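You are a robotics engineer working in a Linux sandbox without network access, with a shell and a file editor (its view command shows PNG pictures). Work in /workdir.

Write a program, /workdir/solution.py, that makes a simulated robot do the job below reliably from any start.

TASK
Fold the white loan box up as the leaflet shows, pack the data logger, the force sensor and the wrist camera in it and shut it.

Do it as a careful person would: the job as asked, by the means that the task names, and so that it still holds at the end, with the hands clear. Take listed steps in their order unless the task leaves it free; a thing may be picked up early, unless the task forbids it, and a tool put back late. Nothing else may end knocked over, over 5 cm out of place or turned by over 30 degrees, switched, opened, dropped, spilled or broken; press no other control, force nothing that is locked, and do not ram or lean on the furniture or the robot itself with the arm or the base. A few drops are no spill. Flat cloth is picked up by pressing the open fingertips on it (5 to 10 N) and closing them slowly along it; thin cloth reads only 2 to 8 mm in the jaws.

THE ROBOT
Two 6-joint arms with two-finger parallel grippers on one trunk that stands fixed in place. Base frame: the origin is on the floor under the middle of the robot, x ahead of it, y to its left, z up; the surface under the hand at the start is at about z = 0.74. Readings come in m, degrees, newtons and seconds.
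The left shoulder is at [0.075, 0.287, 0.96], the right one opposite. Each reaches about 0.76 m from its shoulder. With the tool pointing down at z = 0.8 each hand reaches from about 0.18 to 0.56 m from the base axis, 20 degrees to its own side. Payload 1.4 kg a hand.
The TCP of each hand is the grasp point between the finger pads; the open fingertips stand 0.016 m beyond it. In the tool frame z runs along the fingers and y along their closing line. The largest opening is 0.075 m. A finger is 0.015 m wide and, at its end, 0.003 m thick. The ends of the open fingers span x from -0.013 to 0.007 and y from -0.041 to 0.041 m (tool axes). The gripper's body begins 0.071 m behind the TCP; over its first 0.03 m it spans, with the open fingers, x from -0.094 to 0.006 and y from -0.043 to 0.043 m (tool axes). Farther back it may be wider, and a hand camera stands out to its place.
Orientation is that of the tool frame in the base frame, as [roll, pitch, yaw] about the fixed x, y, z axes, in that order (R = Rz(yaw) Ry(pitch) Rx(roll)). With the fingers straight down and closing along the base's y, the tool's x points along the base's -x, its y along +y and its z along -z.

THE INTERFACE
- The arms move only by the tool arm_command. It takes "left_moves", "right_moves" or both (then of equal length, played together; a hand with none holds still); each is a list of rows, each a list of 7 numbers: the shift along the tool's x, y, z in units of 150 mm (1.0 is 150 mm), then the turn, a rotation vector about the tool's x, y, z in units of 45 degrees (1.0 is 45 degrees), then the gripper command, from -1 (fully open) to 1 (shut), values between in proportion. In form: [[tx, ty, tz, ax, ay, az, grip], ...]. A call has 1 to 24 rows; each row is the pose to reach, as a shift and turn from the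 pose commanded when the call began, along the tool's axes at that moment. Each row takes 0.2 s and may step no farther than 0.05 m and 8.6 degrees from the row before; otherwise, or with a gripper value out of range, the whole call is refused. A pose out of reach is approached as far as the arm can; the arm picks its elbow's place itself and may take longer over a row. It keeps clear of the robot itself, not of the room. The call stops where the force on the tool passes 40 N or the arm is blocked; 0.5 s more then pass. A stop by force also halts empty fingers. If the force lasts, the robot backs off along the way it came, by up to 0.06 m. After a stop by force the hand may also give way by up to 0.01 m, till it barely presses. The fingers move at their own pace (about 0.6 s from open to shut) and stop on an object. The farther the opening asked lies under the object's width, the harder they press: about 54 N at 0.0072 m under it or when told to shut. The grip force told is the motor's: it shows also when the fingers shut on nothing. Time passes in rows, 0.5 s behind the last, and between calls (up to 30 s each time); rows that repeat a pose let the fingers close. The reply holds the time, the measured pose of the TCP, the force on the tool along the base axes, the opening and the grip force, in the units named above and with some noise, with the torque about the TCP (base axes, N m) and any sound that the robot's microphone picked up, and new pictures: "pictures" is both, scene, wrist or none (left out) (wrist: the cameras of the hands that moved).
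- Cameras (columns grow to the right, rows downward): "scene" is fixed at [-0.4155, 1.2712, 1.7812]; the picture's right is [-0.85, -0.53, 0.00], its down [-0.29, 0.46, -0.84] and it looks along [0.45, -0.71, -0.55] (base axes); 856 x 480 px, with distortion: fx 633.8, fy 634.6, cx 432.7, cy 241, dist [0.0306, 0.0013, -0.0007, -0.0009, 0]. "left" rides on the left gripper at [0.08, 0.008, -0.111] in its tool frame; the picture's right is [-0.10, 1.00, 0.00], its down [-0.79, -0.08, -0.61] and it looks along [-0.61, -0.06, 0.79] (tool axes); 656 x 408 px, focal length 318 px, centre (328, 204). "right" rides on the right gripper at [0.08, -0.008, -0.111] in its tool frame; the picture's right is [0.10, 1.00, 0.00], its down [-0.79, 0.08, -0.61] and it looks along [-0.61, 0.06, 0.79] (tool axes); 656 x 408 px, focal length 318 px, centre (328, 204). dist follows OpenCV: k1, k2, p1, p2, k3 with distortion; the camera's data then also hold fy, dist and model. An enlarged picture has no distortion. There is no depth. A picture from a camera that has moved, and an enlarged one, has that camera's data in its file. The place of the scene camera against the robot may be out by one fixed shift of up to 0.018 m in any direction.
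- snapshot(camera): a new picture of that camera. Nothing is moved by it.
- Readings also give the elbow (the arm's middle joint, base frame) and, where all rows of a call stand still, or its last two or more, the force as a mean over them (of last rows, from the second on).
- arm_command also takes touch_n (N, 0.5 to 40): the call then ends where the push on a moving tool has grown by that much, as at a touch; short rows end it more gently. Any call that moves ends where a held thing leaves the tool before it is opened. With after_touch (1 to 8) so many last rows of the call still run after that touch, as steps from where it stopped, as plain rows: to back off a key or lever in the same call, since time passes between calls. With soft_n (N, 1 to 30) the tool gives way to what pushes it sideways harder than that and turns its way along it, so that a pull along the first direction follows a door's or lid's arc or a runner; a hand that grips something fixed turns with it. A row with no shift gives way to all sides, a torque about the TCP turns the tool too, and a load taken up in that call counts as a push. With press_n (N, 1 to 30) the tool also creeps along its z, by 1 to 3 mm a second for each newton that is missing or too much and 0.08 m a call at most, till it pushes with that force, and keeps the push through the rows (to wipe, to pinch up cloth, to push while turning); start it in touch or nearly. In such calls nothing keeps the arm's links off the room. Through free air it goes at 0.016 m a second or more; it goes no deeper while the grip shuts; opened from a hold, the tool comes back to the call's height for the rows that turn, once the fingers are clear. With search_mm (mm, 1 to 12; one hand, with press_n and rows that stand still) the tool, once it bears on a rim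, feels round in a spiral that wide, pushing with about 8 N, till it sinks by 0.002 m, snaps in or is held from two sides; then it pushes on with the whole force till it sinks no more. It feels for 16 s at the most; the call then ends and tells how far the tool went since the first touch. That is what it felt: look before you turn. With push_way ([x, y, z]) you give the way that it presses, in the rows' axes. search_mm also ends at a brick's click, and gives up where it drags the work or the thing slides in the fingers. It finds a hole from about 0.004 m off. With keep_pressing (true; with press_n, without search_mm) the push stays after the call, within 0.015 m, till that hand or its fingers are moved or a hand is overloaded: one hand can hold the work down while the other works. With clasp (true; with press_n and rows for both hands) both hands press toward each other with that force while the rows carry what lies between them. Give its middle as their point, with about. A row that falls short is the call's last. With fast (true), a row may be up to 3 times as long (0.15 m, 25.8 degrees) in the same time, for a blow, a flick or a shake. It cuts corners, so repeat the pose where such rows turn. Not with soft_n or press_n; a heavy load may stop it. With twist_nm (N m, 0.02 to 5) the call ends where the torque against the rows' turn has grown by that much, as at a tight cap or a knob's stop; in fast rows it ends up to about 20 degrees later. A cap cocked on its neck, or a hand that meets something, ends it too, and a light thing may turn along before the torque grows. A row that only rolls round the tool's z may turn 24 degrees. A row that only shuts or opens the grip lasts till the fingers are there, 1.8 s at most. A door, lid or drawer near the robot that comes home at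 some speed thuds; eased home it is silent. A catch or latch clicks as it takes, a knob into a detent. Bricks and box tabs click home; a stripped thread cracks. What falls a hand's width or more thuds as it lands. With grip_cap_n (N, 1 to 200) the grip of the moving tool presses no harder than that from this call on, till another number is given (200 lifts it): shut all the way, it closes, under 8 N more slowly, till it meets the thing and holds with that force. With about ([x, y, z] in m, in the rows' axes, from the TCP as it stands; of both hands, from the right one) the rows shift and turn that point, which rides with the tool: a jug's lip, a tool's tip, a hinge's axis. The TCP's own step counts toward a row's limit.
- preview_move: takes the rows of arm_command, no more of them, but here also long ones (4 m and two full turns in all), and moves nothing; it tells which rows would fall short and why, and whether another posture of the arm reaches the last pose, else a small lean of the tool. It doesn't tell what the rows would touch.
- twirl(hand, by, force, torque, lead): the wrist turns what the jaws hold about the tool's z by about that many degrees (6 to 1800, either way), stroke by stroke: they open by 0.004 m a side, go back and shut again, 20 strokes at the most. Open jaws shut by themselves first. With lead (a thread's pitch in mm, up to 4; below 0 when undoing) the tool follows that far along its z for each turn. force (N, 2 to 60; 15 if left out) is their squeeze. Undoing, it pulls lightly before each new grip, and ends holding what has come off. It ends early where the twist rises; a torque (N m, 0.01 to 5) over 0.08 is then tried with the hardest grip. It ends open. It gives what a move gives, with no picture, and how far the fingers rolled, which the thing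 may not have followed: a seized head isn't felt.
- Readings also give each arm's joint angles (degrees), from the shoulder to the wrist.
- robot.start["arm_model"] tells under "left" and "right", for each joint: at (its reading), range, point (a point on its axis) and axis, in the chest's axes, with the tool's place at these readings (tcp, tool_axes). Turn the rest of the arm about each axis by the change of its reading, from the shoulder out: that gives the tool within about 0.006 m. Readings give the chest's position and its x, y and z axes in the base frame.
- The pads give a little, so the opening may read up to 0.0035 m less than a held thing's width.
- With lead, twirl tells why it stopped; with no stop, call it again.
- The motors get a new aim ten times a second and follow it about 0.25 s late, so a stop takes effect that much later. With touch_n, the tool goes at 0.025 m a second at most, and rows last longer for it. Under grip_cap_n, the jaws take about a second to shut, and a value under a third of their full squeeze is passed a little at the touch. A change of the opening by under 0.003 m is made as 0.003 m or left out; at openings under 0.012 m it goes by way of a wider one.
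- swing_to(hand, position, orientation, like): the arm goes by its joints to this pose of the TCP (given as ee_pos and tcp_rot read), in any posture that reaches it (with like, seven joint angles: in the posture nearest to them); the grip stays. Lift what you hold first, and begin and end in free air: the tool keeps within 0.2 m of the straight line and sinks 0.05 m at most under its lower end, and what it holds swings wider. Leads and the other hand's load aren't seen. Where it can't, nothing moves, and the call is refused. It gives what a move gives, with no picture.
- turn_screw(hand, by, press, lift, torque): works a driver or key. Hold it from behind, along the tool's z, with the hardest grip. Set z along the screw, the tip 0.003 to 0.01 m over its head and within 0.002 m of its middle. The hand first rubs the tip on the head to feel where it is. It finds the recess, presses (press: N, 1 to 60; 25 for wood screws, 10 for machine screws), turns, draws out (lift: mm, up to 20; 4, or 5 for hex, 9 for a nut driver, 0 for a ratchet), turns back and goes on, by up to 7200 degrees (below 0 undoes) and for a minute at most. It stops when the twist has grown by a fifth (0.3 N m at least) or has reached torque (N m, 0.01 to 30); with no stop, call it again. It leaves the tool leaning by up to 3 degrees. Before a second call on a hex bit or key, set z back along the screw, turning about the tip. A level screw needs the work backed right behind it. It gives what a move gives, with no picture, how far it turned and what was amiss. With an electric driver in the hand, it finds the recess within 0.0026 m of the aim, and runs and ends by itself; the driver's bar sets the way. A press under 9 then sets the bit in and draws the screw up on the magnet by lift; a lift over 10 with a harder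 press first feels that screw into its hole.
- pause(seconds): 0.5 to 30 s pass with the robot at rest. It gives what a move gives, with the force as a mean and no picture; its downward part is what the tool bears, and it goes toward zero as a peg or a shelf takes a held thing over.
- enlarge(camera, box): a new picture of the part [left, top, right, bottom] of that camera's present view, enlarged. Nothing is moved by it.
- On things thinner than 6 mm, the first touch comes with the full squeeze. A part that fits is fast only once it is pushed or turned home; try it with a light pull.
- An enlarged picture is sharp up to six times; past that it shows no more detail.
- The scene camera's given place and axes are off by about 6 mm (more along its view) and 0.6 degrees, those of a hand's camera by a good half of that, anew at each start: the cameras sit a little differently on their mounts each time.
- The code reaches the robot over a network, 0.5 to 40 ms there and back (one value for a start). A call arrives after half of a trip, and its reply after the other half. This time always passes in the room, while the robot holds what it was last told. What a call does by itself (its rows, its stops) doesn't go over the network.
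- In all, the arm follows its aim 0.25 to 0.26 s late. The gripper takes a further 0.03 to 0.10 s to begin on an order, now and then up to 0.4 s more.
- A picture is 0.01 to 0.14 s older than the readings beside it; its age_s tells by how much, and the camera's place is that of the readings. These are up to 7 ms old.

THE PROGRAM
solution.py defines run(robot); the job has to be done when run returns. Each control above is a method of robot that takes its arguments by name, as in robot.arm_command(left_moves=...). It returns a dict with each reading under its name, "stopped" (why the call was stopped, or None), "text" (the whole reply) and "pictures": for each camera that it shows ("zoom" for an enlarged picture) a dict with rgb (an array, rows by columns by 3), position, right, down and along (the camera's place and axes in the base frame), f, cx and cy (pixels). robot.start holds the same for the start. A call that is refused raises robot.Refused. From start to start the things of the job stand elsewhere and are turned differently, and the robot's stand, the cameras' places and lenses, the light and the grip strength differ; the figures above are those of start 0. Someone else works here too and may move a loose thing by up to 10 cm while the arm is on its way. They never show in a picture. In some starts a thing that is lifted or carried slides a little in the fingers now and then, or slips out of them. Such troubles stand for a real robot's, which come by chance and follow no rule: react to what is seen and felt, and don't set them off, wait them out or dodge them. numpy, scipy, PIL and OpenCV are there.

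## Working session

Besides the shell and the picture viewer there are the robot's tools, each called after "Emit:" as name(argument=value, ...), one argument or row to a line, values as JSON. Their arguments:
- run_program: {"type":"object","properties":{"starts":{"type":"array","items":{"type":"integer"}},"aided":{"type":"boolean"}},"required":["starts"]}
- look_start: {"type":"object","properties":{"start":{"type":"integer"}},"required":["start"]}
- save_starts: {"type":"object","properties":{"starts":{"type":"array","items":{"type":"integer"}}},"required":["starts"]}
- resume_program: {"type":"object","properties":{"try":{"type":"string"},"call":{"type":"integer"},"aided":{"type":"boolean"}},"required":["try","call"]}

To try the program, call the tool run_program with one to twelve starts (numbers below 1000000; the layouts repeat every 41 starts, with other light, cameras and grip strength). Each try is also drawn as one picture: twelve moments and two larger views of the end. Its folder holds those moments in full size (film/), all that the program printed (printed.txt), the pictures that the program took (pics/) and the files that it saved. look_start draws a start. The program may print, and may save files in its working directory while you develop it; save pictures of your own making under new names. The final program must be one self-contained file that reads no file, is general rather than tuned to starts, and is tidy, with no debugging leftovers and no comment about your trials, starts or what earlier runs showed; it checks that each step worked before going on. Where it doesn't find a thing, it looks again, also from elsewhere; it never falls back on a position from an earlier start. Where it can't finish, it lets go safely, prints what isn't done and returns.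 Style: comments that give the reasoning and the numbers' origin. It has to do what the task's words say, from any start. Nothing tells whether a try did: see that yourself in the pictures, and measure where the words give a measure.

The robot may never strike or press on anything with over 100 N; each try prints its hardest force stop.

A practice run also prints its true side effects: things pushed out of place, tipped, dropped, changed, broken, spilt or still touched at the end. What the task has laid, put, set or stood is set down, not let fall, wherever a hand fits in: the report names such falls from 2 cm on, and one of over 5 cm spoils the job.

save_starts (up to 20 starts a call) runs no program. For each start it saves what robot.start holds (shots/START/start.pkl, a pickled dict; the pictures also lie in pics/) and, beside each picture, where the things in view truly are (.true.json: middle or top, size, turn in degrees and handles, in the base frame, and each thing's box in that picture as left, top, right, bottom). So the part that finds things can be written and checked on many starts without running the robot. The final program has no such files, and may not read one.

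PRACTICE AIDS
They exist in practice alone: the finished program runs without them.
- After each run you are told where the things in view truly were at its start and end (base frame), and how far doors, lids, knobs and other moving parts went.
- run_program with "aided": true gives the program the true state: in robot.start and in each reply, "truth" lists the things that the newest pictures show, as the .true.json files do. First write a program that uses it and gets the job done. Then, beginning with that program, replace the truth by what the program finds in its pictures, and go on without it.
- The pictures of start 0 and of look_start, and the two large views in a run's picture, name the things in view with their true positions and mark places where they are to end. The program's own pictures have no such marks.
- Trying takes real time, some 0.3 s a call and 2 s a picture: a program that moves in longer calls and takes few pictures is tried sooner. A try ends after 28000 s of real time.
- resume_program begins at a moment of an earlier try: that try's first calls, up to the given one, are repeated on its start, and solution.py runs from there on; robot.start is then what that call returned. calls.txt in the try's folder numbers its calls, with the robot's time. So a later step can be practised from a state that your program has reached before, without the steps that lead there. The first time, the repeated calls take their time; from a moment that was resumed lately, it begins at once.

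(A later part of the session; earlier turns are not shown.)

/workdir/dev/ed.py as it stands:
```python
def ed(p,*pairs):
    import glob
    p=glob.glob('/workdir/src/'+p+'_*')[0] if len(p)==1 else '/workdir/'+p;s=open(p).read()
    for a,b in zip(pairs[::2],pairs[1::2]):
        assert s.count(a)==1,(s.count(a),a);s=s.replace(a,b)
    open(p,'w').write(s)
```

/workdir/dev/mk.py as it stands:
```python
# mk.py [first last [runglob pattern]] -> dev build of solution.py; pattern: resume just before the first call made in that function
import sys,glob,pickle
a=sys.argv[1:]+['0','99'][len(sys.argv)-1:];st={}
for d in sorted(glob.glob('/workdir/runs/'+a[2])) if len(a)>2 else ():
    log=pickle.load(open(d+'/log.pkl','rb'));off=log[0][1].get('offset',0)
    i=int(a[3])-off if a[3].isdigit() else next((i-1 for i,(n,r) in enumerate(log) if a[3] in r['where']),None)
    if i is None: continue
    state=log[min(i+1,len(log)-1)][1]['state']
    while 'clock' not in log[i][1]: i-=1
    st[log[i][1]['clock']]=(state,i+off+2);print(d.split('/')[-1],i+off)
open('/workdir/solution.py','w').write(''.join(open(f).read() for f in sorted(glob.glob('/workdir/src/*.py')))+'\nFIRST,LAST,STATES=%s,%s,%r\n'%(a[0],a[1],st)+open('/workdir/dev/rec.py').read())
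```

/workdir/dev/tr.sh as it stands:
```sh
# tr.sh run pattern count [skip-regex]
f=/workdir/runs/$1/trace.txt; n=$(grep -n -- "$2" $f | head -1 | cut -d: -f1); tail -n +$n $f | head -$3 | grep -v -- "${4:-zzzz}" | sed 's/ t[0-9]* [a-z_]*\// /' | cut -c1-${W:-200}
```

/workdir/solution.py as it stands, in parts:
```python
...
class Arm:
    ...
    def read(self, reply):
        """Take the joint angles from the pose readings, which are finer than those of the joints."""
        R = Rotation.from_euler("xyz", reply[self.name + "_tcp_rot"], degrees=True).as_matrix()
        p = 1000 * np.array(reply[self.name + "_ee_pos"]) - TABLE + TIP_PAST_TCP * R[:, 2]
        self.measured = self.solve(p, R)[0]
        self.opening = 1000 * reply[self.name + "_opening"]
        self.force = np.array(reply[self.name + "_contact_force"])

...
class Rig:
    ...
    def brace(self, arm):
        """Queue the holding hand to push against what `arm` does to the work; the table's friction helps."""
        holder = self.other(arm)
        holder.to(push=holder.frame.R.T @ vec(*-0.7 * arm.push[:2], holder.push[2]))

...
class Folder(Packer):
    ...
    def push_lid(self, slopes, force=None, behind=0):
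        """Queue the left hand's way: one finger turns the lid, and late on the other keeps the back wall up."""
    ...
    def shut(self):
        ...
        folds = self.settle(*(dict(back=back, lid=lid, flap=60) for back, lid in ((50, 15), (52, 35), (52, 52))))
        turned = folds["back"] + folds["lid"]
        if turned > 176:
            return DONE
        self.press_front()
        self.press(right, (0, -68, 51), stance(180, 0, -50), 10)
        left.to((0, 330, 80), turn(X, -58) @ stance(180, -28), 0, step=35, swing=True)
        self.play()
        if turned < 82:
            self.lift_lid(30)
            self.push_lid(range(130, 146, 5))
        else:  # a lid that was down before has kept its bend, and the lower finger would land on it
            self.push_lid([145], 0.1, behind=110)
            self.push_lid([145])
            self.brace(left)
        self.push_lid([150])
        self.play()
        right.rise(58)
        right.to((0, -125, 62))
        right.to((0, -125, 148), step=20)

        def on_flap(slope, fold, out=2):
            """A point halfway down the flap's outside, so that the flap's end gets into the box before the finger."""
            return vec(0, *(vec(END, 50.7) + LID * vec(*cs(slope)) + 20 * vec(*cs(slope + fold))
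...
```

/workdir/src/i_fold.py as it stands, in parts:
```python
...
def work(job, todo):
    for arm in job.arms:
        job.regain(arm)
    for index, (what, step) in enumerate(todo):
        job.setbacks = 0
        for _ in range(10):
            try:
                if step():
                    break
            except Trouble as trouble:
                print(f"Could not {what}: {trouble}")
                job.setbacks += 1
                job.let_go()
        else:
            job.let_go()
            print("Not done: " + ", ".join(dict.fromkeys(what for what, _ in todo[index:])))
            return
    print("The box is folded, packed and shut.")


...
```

Emit:
resume_program(
  try="077_start240",
  call=448,
  aided=true,
)

```text
start 240: the program ran to its end; ended at 1335 s after 227 calls; force stops 0; side effects: none; picture: runs/080_start240/film.png
truly, at the start (base frame, m): white loan box middle [0.365, 0.119, 0.741], turned 22.0 degrees; data logger middle [0.526, -0.301, 0.75], turned 16.0 degrees; white loan box inside top [0.365, 0.12, 0.743], turned 22.0 degrees; force sensor middle [0.364, -0.276, 0.75], turned 100.0 degrees; wrist camera middle [0.257, -0.261, 0.75], turned 109.0 degrees; white loan box left side middle [0.263, 0.077, 0.741], turned to 0.0 degrees (shut 90.0, open 0.0); white loan box left front ear middle [0.303, -0.023, 0.741], turned to -0.0 degrees (shut 90.0, open 0.0); white loan box front wall middle [0.406, 0.02, 0.741], turned to -0.0 degrees (shut 90.0, open 0.0); white loan box left back ear middle [0.223, 0.175, 0.741], turned to 0.0 degrees (shut 90.0, open 0.0); white loan box wall top middle [0.416, -0.006, 0.741], turned to -0.0 degrees (shut 90.0, open 0.0); white loan box inner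 wall middle [0.426, -0.031, 0.741], turned to -0.0 degrees (shut 90.0, open 0.0); white loan box back wall middle [0.325, 0.217, 0.741], turned to -0.0 degrees (shut 90.0, open 0.0); white loan box right side middle [0.468, 0.16, 0.741], turned to -0.0 degrees (shut 90.0, open 0.0); white loan box right front ear middle [0.509, 0.061, 0.741], turned to -0.0 degrees (shut 90.0, open 0.0); white loan box left lid wing middle [0.193, 0.275, 0.741], turned to 0.0 degrees (shut 90.0, open 0.0); white loan box right back ear middle [0.428, 0.258, 0.741], turned to 0.0 degrees (shut 90.0, open 0.0)
truly, at the end (base frame, m): white loan box middle [0.384, -0.067, 0.741], turned 1.0 degrees; data logger middle [0.349, -0.031, 0.753], turned 0.0 degrees; white loan box inside top [0.384, -0.065, 0.743], turned 1.0 degrees; force sensor middle [0.413, -0.067, 0.753], turned 101.0 degrees; wrist camera middle [0.342, -0.089, 0.753], turned -178.0 degrees; white loan box wall top middle [0.385, -0.145, 0.79], turned to 92.3 degrees (shut 90.0, open 0.0); white loan box front wall middle [0.385, -0.149, 0.766], turned to 89.4 degrees (shut 90.0, open 0.0); white loan box inner wall middle [0.385, -0.142, 0.766], turned to 86.9 degrees (shut 90.0, open 0.0); white loan box left side middle [0.297, -0.068, 0.766], turned to 89.6 degrees (shut 90.0, open 0.0); white loan box lid flap middle [0.382, 0.035, 0.936], turned to 59.0 degrees (shut 90.0, open 0.0); white loan box left lid wing middle [0.299, 0.032, 0.853], turned to 86.8 degrees (shut 90.0, open 0.0); white loan box lid middle [0.382, 0.052, 0.85], turned to 50.1 degrees (shut 90.0, open 0.0); white loan box right side middle [0.47, -0.065, 0.766], turned to 89.6 degrees (shut 90.0, open 0.0); white loan box left back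 ear middle [0.323, 0.011, 0.766], turned to 88.8 degrees (shut 90.0, open 0.0); white loan box right lid wing middle [0.466, 0.035, 0.853], turned to 85.4 degrees (shut 90.0, open 0.0); white loan box right back ear middle [0.441, 0.013, 0.766], turned to 88.6 degrees (shut 90.0, open 0.0)
truly, parts that move: white loan box left side turns from 90 (shut) to 0 (open) degrees: 0 at the start, 0 to 89.6 on the way, 89.6 at the end; white loan box left front ear turns from 90 (shut) to 0 (open) degrees: -0 at the start, -0 to 89.6 on the way, 89.6 at the end; white loan box front wall turns from 90 (shut) to 0 (open) degrees: -0 at the start, -0 to 90.5 on the way, 89.4 at the end; white loan box left back ear turns from 90 (shut) to 0 (open) degrees: 0 at the start, 0 to 148.5 on the way, 88.8 at the end; white loan box wall top turns from 90 (shut) to 0 (open) degrees: -0 at the start, -0 to 93.4 on the way, 92.3 at the end; white loan box inner wall turns from 90 (shut) to 0 (open) degrees: -0 at the start, -0 to 97.8 on the way, 86.9 at the end; white loan box back wall turns from 90 (shut) to 0 (open) degrees: -0 at the start, -0 to 90.5 on the way, 40 at the end; white loan box right side turns from 90 (shut) to 0 (open) degrees: -0 at the start, -0 to 89.6 on the way, 89.6 at the end
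Not done: shut the box
```

```bash
cd /workdir; W=150 dev/tr.sh 080_start240 "push_wall" 5 'fit\|look_at\|hold_front\|let_go'; W=160 dev/tr.sh 080_start240 "shut/" 60 'look_at\|hold_front\|let_go\|fit\|press_front' | head -30;  grep -B5 -m1 "shut/press" runs/080_start240/trace.txt | grep fit | cut -c1-150
```

```text
503 push_wall l[-4 82 41] e[-4 -3 3] F[1 6 -1] o0.0 r[0 -74 16] e[1 3 0] F[-1 -6 8] o8.6 |[4 -3 4] -1/2 bw=90 l=36
504 stand_back_wall |[4 -3 4] -1/2
505 push_wall l[0 114 21] e[0 -1 -1] F[-1 -1 2] o0.0 r[1 -77 16] e[2 1 0] F[-1 -1 9] o8.6 |[4 -3 2] -1/1 bw=50 l=45
506 stand_back_wall l[1 321 21] e[1 1 -1] F[-1 -2 2] o0.0 r[1 -76 16] e[2 1 0] F[0 -2 8] o8.6 |[4 -3 2] -1/0
507 release r[1 -76 17] e[2 1 0] F[0 0 2] o8.6 |[4 -3 2] -1/0
574 shut l[-2 330 76] e[-2 0 -4] F[0 -2 1] o0.0 r[-5 -70 59] e F[0 0 0] o0.0 |[3 -6 1] -1/0
575 shut r[-2 -67 48] e[-2 1 -2] F[0 0 12] o0.0 |[3 -6 1] -1/0
576 shut l[-10 62 58] e[-10 3 -2] F[-1 3 2] o69.9 r[0 -73 34] e[0 -5 -16] F[0 0 7] o0.0 |[2 -42 1] 1/0 bw=67 iw=90 l=58 lbe=100 rbe=98
577 shut r[-2 -68 125] e[-2 0 -1] F[0 -1 1] o0.0 |[3 -44 1] 0/0
578 shut r[-3 -47 97] e[-3 7 1] F[1 -1 2] o0.0 |[3 -44 1] 0/0
579 shut l[1 48 57] e[1 -7 7] F[-2 2 4] o67.2 r[-5 -55 58] e[-5 7 -1] F[0 1 2] o0.0 |[9 -67 1] -1/0 lbe=98
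580 shut l[1 54 51] e[1 0 2] F[-2 2 5] o67.1 |[9 -67 1] -1/0
581 shut r[-1 -93 59] e[-1 -1 -3] F[2 1 -2] o0.0 |[9 -67 1] -1/0 rbe=96
582 shut l[1 60 48] e[1 5 3] F[-2 5 9] o64.0 |[9 -67 1] -1/0 lbe=96
583 shut |[9 -68 1] -1/0 rbe=93
584 shut l[4 149 115] e[4 -1 0] F[-1 0 -2] o64.1 |[8 -69 1] -1/0 l=50 lbe=89 rbe=89
585 shut |[8 -69 1] -1/0
594 release r[-2 -81 18] e[-2 -2 -3] F[-3 -2 -1] o8.6 |[3 -8 2] -1/0
595 release r[-3 -81 18] e[-2 -2 -3] F[-1 -2 0] o39.6 |[3 -8 1] -1/0
602 shut l[-1 331 77] e[-1 1 -3] F[-1 -1 2] o0.0 r[-4 -70 59] e F[0 0 1] o0.0 |[2 -9 1] -1/0
603 shut r[-3 -68 47] e[-3 0 -3] F[-1 -2 12] o0.0 |[2 -9 1] -1/0
604 shut l[-9 61 58] e[-9 2 -2] F[-1 3 1] o71.0 r[0 -73 33] e[0 -5 -17] F[1 0 8] o0.0 |[3 -43 1] 1/0 bw=67 l=59 lbe=100 rbe=99 rlw=85
605 shut r[-1 -68 127] e[-1 0 0] F[1 -1 1] o0.0 |[3 -45 1] 1/0
606 shut r[-5 -48 94] e[-5 6 -2] F[-1 -1 1] o0.0 |[3 -45 1] 1/0
607 shut l[-1 48 60] e[-1 -7 10] F[-2 5 9] o65.3 r[-5 -55 58] e[-5 7 -1] F[0 1 2] o0.0 |[8 -63 1] -0/0
608 shut l[-2 49 59] e[-2 -6 11] F[-2 4 12] o65.3 |[8 -63 1] -0/0
609 shut r[-1 -92 58] e[-1 0 -4] F[2 0 -1] o0.0 |[9 -63 1] -0/0 rbe=103
610 shut l[-5 57 38] e[-5 3 -7] F[-1 2 2] o65.1 |[10 -86 1] 2/0 bw=52 l=64 lbe=91 rbe=90
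611 shut |[9 -87 1] 2/0 bw=43 l=52 lbe=89
612 shut l[3 149 115] e[3 0 1] F[1 0 -1] o65.1 |[9 -87 1] 2/0 bw=40 l=50
613 shut |[9 -87 1] 2/0
   fit 261 3 [379.  15.  -0.] -1 fs=86 ns=93 front=87 top=76 fw=92 back=36 lid=54
   fit 210 6 flap:60 back:50 lid:15 [380.  15.  -1.] -1 fs=87 front=87 top=78 fw=96 back=59 lid=26
   fit 221 7 flap:60 back:52 lid:35 [380.  16.  -1.] -1 fs=86 front=86 fw=94 lid=37
   fit 251 9 flap:60 back:52 lid:52 [379.  15.  -0.] -1 fs=87 ns=94 fw=94 back=36 lid=57
```

```bash
cd /workdir; python3 - <<'E'
exec(open('/workdir/dev/ed.py').read())
ed('i','''            self.push_lid([145], 0.1, behind=110)
            self.push_lid([145])
            self.brace(left)
''','''            self.push_lid([121], 0.1, behind=110)
            self.push_lid(range(121, 147, 5), 5)
            self.brace(left)
''','if turned < 82:','if turned < 80:')
E
python3 dev/mk.py 14 99 077_start240 stand_back_wall; sed -i 's/for _ in range(10):/for _ in range(4):/' solution.py
```

```text
077_start240 448
```

Emit:
resume_program(
  try="077_start240",
  call=448,
  aided=true,
)

```text
start 240: the program ran to its end; ended at 1192 s after 193 calls; force stops 0; side effects: none; picture: runs/081_start240/film.png
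truly, at the start (base frame, m): white loan box middle [0.365, 0.119, 0.741], turned 22.0 degrees; data logger middle [0.526, -0.301, 0.75], turned 16.0 degrees; white loan box inside top [0.365, 0.12, 0.743], turned 22.0 degrees; force sensor middle [0.364, -0.276, 0.75], turned 100.0 degrees; wrist camera middle [0.257, -0.261, 0.75], turned 109.0 degrees; white loan box left side middle [0.263, 0.077, 0.741], turned to 0.0 degrees (shut 90.0, open 0.0); white loan box left front ear middle [0.303, -0.023, 0.741], turned to -0.0 degrees (shut 90.0, open 0.0); white loan box front wall middle [0.406, 0.02, 0.741], turned to -0.0 degrees (shut 90.0, open 0.0); white loan box left back ear middle [0.223, 0.175, 0.741], turned to 0.0 degrees (shut 90.0, open 0.0); white loan box wall top middle [0.416, -0.006, 0.741], turned to -0.0 degrees (shut 90.0, open 0.0); white loan box inner wall middle [0.426, -0.031, 0.741], turned to -0.0 degrees (shut 90.0, open 0.0); white loan box back wall middle [0.325, 0.217, 0.741], turned to -0.0 degrees (shut 90.0, open 0.0); white loan box right side middle [0.468, 0.16, 0.741], turned to -0.0 degrees (shut 90.0, open 0.0); white loan box right front ear middle [0.509, 0.061, 0.741], turned to -0.0 degrees (shut 90.0, open 0.0); white loan box left lid wing middle [0.193, 0.275, 0.741], turned to 0.0 degrees (shut 90.0, open 0.0); white loan box right back ear middle [0.428, 0.258, 0.741], turned to 0.0 degrees (shut 90.0, open 0.0)
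truly, at the end (base frame, m): white loan box wall top middle [0.38, -0.061, 0.791], turned to 87.1 degrees (shut 90.0, open 0.0); white loan box front wall middle [0.38, -0.064, 0.766], turned to 89.4 degrees (shut 90.0, open 0.0); white loan box inner wall middle [0.38, -0.057, 0.767], turned to 92.1 degrees (shut 90.0, open 0.0); white loan box back wall middle [0.386, 0.1, 0.766], turned to 87.6 degrees (shut 90.0, open 0.0); white loan box left side middle [0.296, 0.021, 0.766], turned to 89.6 degrees (shut 90.0, open 0.0); white loan box lid middle [0.383, 0.025, 0.788], turned to 94.5 degrees (shut 90.0, open 0.0); white loan box left lid wing middle [0.301, 0.025, 0.769], turned to 88.1 degrees (shut 90.0, open 0.0); white loan box right side middle [0.47, 0.015, 0.766], turned to 89.6 degrees (shut 90.0, open 0.0)
truly, parts that move: white loan box left side turns from 90 (shut) to 0 (open) degrees: 0 at the start, 0 to 89.6 on the way, 89.6 at the end; white loan box left front ear turns from 90 (shut) to 0 (open) degrees: -0 at the start, -0 to 89.6 on the way, 89.6 at the end; white loan box front wall turns from 90 (shut) to 0 (open) degrees: -0 at the start, -0 to 90.5 on the way, 89.4 at the end; white loan box left back ear turns from 90 (shut) to 0 (open) degrees: 0 at the start, 0 to 147.7 on the way, 89.6 at the end; white loan box wall top turns from 90 (shut) to 0 (open) degrees: -0 at the start, -0 to 87.3 on the way, 87.1 at the end; white loan box inner wall turns from 90 (shut) to 0 (open) degrees: -0 at the start, -0 to 97.7 on the way, 92.1 at the end; white loan box back wall turns from 90 (shut) to 0 (open) degrees: -0 at the start, -0.2 to 90.5 on the way, 87.6 at the end; white loan box right side turns from 90 (shut) to 0 (open) degrees: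 -0 at the start, -0 to 89.6 on the way, 89.6 at the end
Could not pack the instruments: stopped in row 12 (right hand): the held thing left the tool; the commanded pose is now the measured one
Could not pack the instruments: stopped in row 13 (right hand): the held thing left the tool; the commanded pose is now the measured one
The box is folded, packed and shut.
```

```bash
cd /workdir && ls && wc -l src/*.py
```

```text
dev
pics
runs
shots
solution.py
src
src_071
src_076
start0
   72 src/a_head.py
  213 src/b_arm.py
  109 src/c_rig.py
   69 src/d_model.py
  171 src/e_view.py
   97 src/f_find.py
  206 src/g_bench.py
  142 src/h_items.py
  587 src/i_fold.py
 1666 total
```

```bash
cd /workdir && cat src/a_head.py src/b_arm.py
```

```text
"""Fold the loan box, pack the three instruments and shut it.

Lengths are in mm, angles in degrees (joints in radians) and forces in N.
"World" is the robot's base frame with z counted from the table top.
"""
import re
from functools import partial

import cv2
import numpy as np
from scipy.spatial.transform import Rotation

TABLE = np.array([0.0, 0.0, 740.0])  # the table top in the base frame, from the task
X, Y, Z = np.eye(3)


class Trouble(Exception):
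    """A step did not work as planned."""


def vec(*values):
    return np.array(values, float)


def cs(degrees):
    return np.cos(np.radians(degrees)), np.sin(np.radians(degrees))


def norm(v):
    return float(np.linalg.norm(v))


def wrap(degrees, period=360.0):
    return (degrees + period / 2) % period - period / 2


def expm(rotvec):
    return cv2.Rodrigues(np.array(rotvec, float))[0]


def logm(R):
    return Rotation.from_matrix(R).as_rotvec()


def turn(axis, degrees):
    return expm(np.radians(degrees) * axis)


def stance(azimuth, lean_x=0.0, lean_y=0.0):
    """Fingers down, camera side toward `azimuth`, the hand's body leaning along x and y."""
    return expm(np.radians([-lean_y, lean_x, 0])) @ turn(Z, azimuth) @ np.diag([1.0, -1, -1])


class Frame:
    """An origin and axes in the world."""

    def __init__(self, origin, R):
        self.origin, self.R, self.yaw = origin, R, np.degrees(np.arctan2(R[1, 0], R[0, 0]))

    def world(self, p):
        return np.asarray(p, float) @ self.R.T + self.origin

    def local(self, p):
        return (np.asarray(p, float) - self.origin) @ self.R


def spot(x, y, yaw=0.0):
    """A frame that lies on the table."""
    return Frame(vec(x, y, 0), turn(Z, yaw))


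WORLD = spot(0, 0)


# ---------------------------------------------------------------- arms

# Link sizes and joint ranges as robot.start["arm_model"] gives them.
SHOULDER_OUT, UPPER_ARM, FOREARM, ELBOW_RISE, WRIST_LINK = 20.0, 264.0, 245.0, 60.0, 74.0
TIP = vec(44, 0, 182.2)  # the fingertips from the wrist's centre, in tool axes
TIP_PAST_TCP = 16.0
RANGE = np.radians([[-148, -88, 2, -88, 2, -118], [173, 118, 164, 88, 178, 118]])
OPEN = 75.0
# The camera's and the open gripper's outer corners, from the tip. The trunk's shelf fills x and z below SHELF.
HAND_CORNERS = np.array([(x, side * y, z) for x, y, z in ((102, 20, -138), (6, 63, -90), (-94, 63, -90))
                         for side in (-1, 1)])
SHELF = 153.0
# The joints are springs: N mm per radian, from how far they yield to a measured force.
STIFFNESS = vec(80, 80, 80, 10, 10, 10) * 1000
# Friction stops a joint short of its aim, by this many degrees plus, at shoulder and elbow,
# a share per mm that the wrist overhangs them. Each start refines it (Arm.learn_friction).
FRICTION = vec(0.31, 0.15, 0.25, 0.7, 0.7, 0.6)
FRICTION_PER_MM = vec(0, 0.0029, 0.0021, 0, 0, 0)


class Arm:
    """Kinematics, calibration and queued rows of one arm.

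    Poses are those of the point between the fingertips. The left arm is the right one's mirror image.
    """

    def __init__(self, name, shoulder):
        self.name, self.shoulder = name, shoulder
        self.side = 1 if name == "left" else -1
        self.mirror = np.diag([1.0, -self.side, 1])
        self.frame = WORLD  # the frame in which moves are given
        self.friction_scale = np.ones(6)
        self.gap, self.rows = OPEN, []
        self.lost = True  # the motors' aim is unknown at first, and after a stop
        self.calibrate(np.zeros(18))

    def calibrate(self, errors):
        """Joint offsets (6), then shift and tilt of the arm's foot (6) and of its camera (6)."""
        self.errors, self.tilt = errors, expm(errors[9:12])

    def chain(self, q):
        """Nominal tip place and tool axes, and a point on and the direction of each joint's axis."""
        swing = expm(q[0] * Z)
        fore = swing @ expm((q[1] + q[2] - np.pi / 2) * Y)
        pitch = fore @ expm(q[3] * Y)
        hand = pitch @ expm((np.pi / 2 - q[4]) * Z)
        R = hand @ expm(q[5] * X) @ [[0, 0, 1], [0, 1, 0], [-1, 0, 0]]
        points = np.cumsum([0 * X, SHOULDER_OUT * swing[:, 0],
                            UPPER_ARM * swing @ [np.sin(q[1]), 0, np.cos(q[1])],
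                            fore @ [FOREARM, 0, ELBOW_RISE], WRIST_LINK * pitch[:, 0], 0 * X], 0)
        axes = np.array([Z, swing[:, 1], swing[:, 1], swing[:, 1], -pitch[:, 2], hand[:, 0]])
        points, R = points @ self.mirror + self.shoulder, self.mirror @ R @ self.mirror
        return points[5] + R @ TIP, R, points, -self.side * axes @ self.mirror

    def solve(self, p, R):
        """Nominal joint angles for a tip pose, and by how many mm the arm could stretch further."""
        wrist = self.mirror @ (p - R @ TIP - self.shoulder)
        q0 = np.arctan2(wrist[1], wrist[0])
        tool = expm(-q0 * Z) @ self.mirror @ R @ self.mirror
        q4, pitch = np.arccos(np.clip(tool[1, 2], -1, 1)), np.arctan2(-tool[2, 2], tool[0, 2])
        out = np.hypot(*wrist[:2]) - SHOULDER_OUT - WRIST_LINK * np.cos(pitch)
        up = wrist[2] + WRIST_LINK * np.sin(pitch)
        span, fore = np.hypot(out, up), np.hypot(FOREARM, ELBOW_RISE)
        q1 = np.arctan2(out, up) - np.arccos(
            np.clip((UPPER_ARM ** 2 + span ** 2 - fore ** 2) / (2 * UPPER_ARM * span), -1, 1))
        slope = np.arctan2(UPPER_ARM * np.cos(q1) - up, out - UPPER_ARM * np.sin(q1))
        slope += np.arctan2(ELBOW_RISE, FOREARM)
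        x = expm((q4 - np.pi / 2) * Z) @ expm(-pitch * Y) @ tool[:, 0]
        q = vec(q0, q1, slope - q1 + np.pi / 2, pitch - slope, q4, np.arctan2(x[1], -x[2]))
        return q, UPPER_ARM + fore - span

    def pose(self, q):
        """Where the tip truly is when the joints read q."""
        p, R = self.chain(q + self.errors[:6])[:2]
        return self.shoulder + self.tilt @ (p - self.shoulder) + self.errors[6:9], self.tilt @ R

    def joints(self, p, R):
        """The readings that truly put the tip at a world pose, and the room left, in degrees or mm."""
        p = self.shoulder + self.tilt.T @ (p - self.errors[6:9] - self.shoulder)
        q, stretch = self.solve(p, self.tilt.T @ R)
        q = q - self.errors[:6]
        return q, min(stretch, np.degrees(np.minimum(q - RANGE[0], RANGE[1] - q)).min())

    def read(self, reply):
        """Take the joint angles from the pose readings, which are finer than those of the joints."""
        R = Rotation.from_euler("xyz", reply[self.name + "_tcp_rot"], degrees=True).as_matrix()
        p = 1000 * np.array(reply[self.name + "_ee_pos"]) - TABLE + TIP_PAST_TCP * R[:, 2]
        self.measured = self.solve(p, R)[0]
        self.opening = 1000 * reply[self.name + "_opening"]
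        self.force = np.array(reply[self.name + "_contact_force"])

    def tip(self):
        """The measured tip, in the arm's present frame."""
        return self.frame.local(self.pose(self.measured)[0])

    def goal(self):
        """The pose that the queued rows lead to, in the arm's present frame."""
        p, R = self.pose(self.q)
        return self.frame.local(p), self.frame.R.T @ R

    def reaches(self, p, R, inward=60):
        """Whether a pose leaves the joints room, and keeps the arm off the trunk and the hand off its shelf."""
        hand = Frame(self.frame.world(p), self.frame.R @ R)
        q, room = self.joints(hand.origin, hand.R)
        x, _, z = hand.world(HAND_CORNERS).T
        return room > 5 and q[0] < np.radians(inward) and np.all(np.maximum(x, z) > SHELF + 15)

    def leaning(self, p, R):
        """R, leant toward the shoulder as far as it takes to reach p."""
        axis = np.cross(Z, self.frame.local(self.shoulder) - p)
        stances = [turn(axis / norm(axis), lean) @ R for lean in range(0, 61, 3)]
        return next((leant for leant in stances if self.reaches(p, leant, 70)), R)

    def restart(self, aim):
        """Drop what is queued and plan on from the motors' present aim."""
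        self.q = self.aim = self.sent = aim
        self.slack, self.push, self.rows = np.zeros(6), np.zeros(3), []

    def accept(self):
        """Plan on from where the tip has got to, such as a surface that it has met."""
        self.q, self.slack = self.measured, np.zeros(6)

    def give(self, way):
        """By how many mm the tip yields to each newton along a direction."""
        p, _, points, axes = self.chain(self.q)
        return np.sum((np.cross(axes, p - points) @ self.frame.R @ way) ** 2 / STIFFNESS) / norm(way) ** 2

    def friction(self, q):
        points = self.chain(q)[2]
        overhang = np.linalg.norm((points[5] - points)[:, :2], axis=1)
        return np.radians(FRICTION + FRICTION_PER_MM * overhang) * self.friction_scale

    def learn_friction(self):
        """After a free move, joints that were dragged to the end show how far they trail."""
        expected = self.friction(self.q)
        ratio = (self.sent - self.measured) * np.sign(self.slack) / expected
        dragged = np.abs(self.slack) > 0.99 * expected
        self.friction_scale[dragged] *= np.clip(ratio[dragged], 0.5, 2) ** 0.25

    def queue(self, q, gap, push):
        """Aim past q by what friction holds back and by what makes the tip push as asked."""
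        _, _, points, axes = chain = self.chain(q)
        limit = self.friction(q)
        # The lead swings over eight times as fast as the joint turns back, so it stalls little.
        self.slack = np.clip(self.slack + 8 * (q - self.q), -limit, limit)
        aim = np.clip(q + self.slack + np.cross(axes, chain[0] - points) @ push / STIFFNESS, *RANGE)
        self.rows += self.bridge(self.aim, aim, gap, q)
        self.q, self.aim, self.gap, self.push = q, aim, gap, push

    def bridge(self, start, aim, *rest):
        """Rows from one aim to the next, each within arm_command's 50 mm and 8.6 degrees."""
        (p0, R0), (p1, R1) = self.chain(start)[:2], self.chain(aim)[:2]
        count = int(max(norm(p1 - p0) / 45, np.degrees(norm(logm(R1 @ R0.T))) / 8.2)) + 1
        return [(start + (aim - start) * (i + 1) / count, *rest) for i in range(count)]

    def resume(self, rows):
        """A stop has put the motors' aim to about where the arm is: go on from there with these rows."""
        self.sent, rows = self.measured, rows or [(self.aim, self.gap, self.q)]
        self.rows = self.bridge(self.sent, *rows[0]) + rows[1:]

    def to(self, p=None, R=None, gap=None, push=None, step=12.0, swing=False):
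        """Queue a move of `step` mm a row: straight, or joint by joint. What is left out stays."""
        (p0, R0), q0, gap0, push0 = self.pose(self.q), self.q, self.gap, self.push
        p = p0 if p is None else self.frame.world(p)
        R = R0 if R is None else self.frame.R @ R
        gap = gap0 if gap is None else gap
        push = push0 if push is None else self.frame.R @ push
        spin = logm(R @ R0.T)
        count = int(max(norm(p - p0) / step, np.degrees(norm(spin)) / 7, norm(push - push0) / 4)) + 1
        for t in np.arange(1, count + 1) / count:
            q, room = self.joints(p, R) if swing else self.joints(p0 + (p - p0) * t, expm(spin * t) @ R0)
            if room < -5:
                raise Trouble(f"the {self.name} hand cannot reach {p.round()}")
            if swing:  # the tip would dip on the way when the hand swings through upright
                between, axes = self.pose(q0 + (q - q0) * t)
                q = self.joints(between + max(p0[2] + (p[2] - p0[2]) * t - between[2], 0) * Z, axes)[0]
            self.queue(q, gap0 + (gap - gap0) * t, push0 + (push - push0) * t)

    def rise(self, height):
        """Queue: stop pushing, then go straight up to at least this height."""
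        self.to(push=0 * Z)
        self.to(np.maximum(self.goal()[0], (-np.inf, -np.inf, height)), step=20)

    def hover(self, p, R, gap, height):
        """Queue a way over everything lower than `height`, to above p."""
        self.rise(height)
        self.to((p[0], p[1], height), R, gap, step=35, swing=True)

    def roll(self, hinge, axis, angle, push=None):
        """Queue a turn of the whole hand about an axis through `hinge`; returns how far the joints let it go."""
        (p, R), done = self.goal(), 0.0
        for part in np.linspace(0, angle, int(abs(angle) / 4) + 2)[1:]:
            place, axes = hinge + turn(axis, part) @ (p - hinge), turn(axis, part) @ R
            if self.joints(self.frame.world(place), self.frame.R @ axes)[1] < 1.2:
                break
            self.to(place, axes, push=push, step=20)
            done = part
        return done

    def take_rows(self, count):
        """The next rows as arm_command wants them; an arm that has run out holds still."""
        rows = self.rows[:count]
        rows, self.rows = rows + rows[-1:] * (count - len(rows)), self.rows[count:]
        p0, R0 = self.chain(self.sent)[:2]
        moves = []
        for self.sent, gap, _ in rows:
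            p, R = self.chain(self.sent)[:2]
            shift = R0.T @ (p - p0 - TIP_PAST_TCP * (R[:, 2] - R0[:, 2]))
            moves.append(np.r_[shift / 150, np.degrees(logm(R0.T @ R)) / 45,
                               np.clip(1 - 2 * gap / OPEN, -1, 1)].tolist())
        return moves
```

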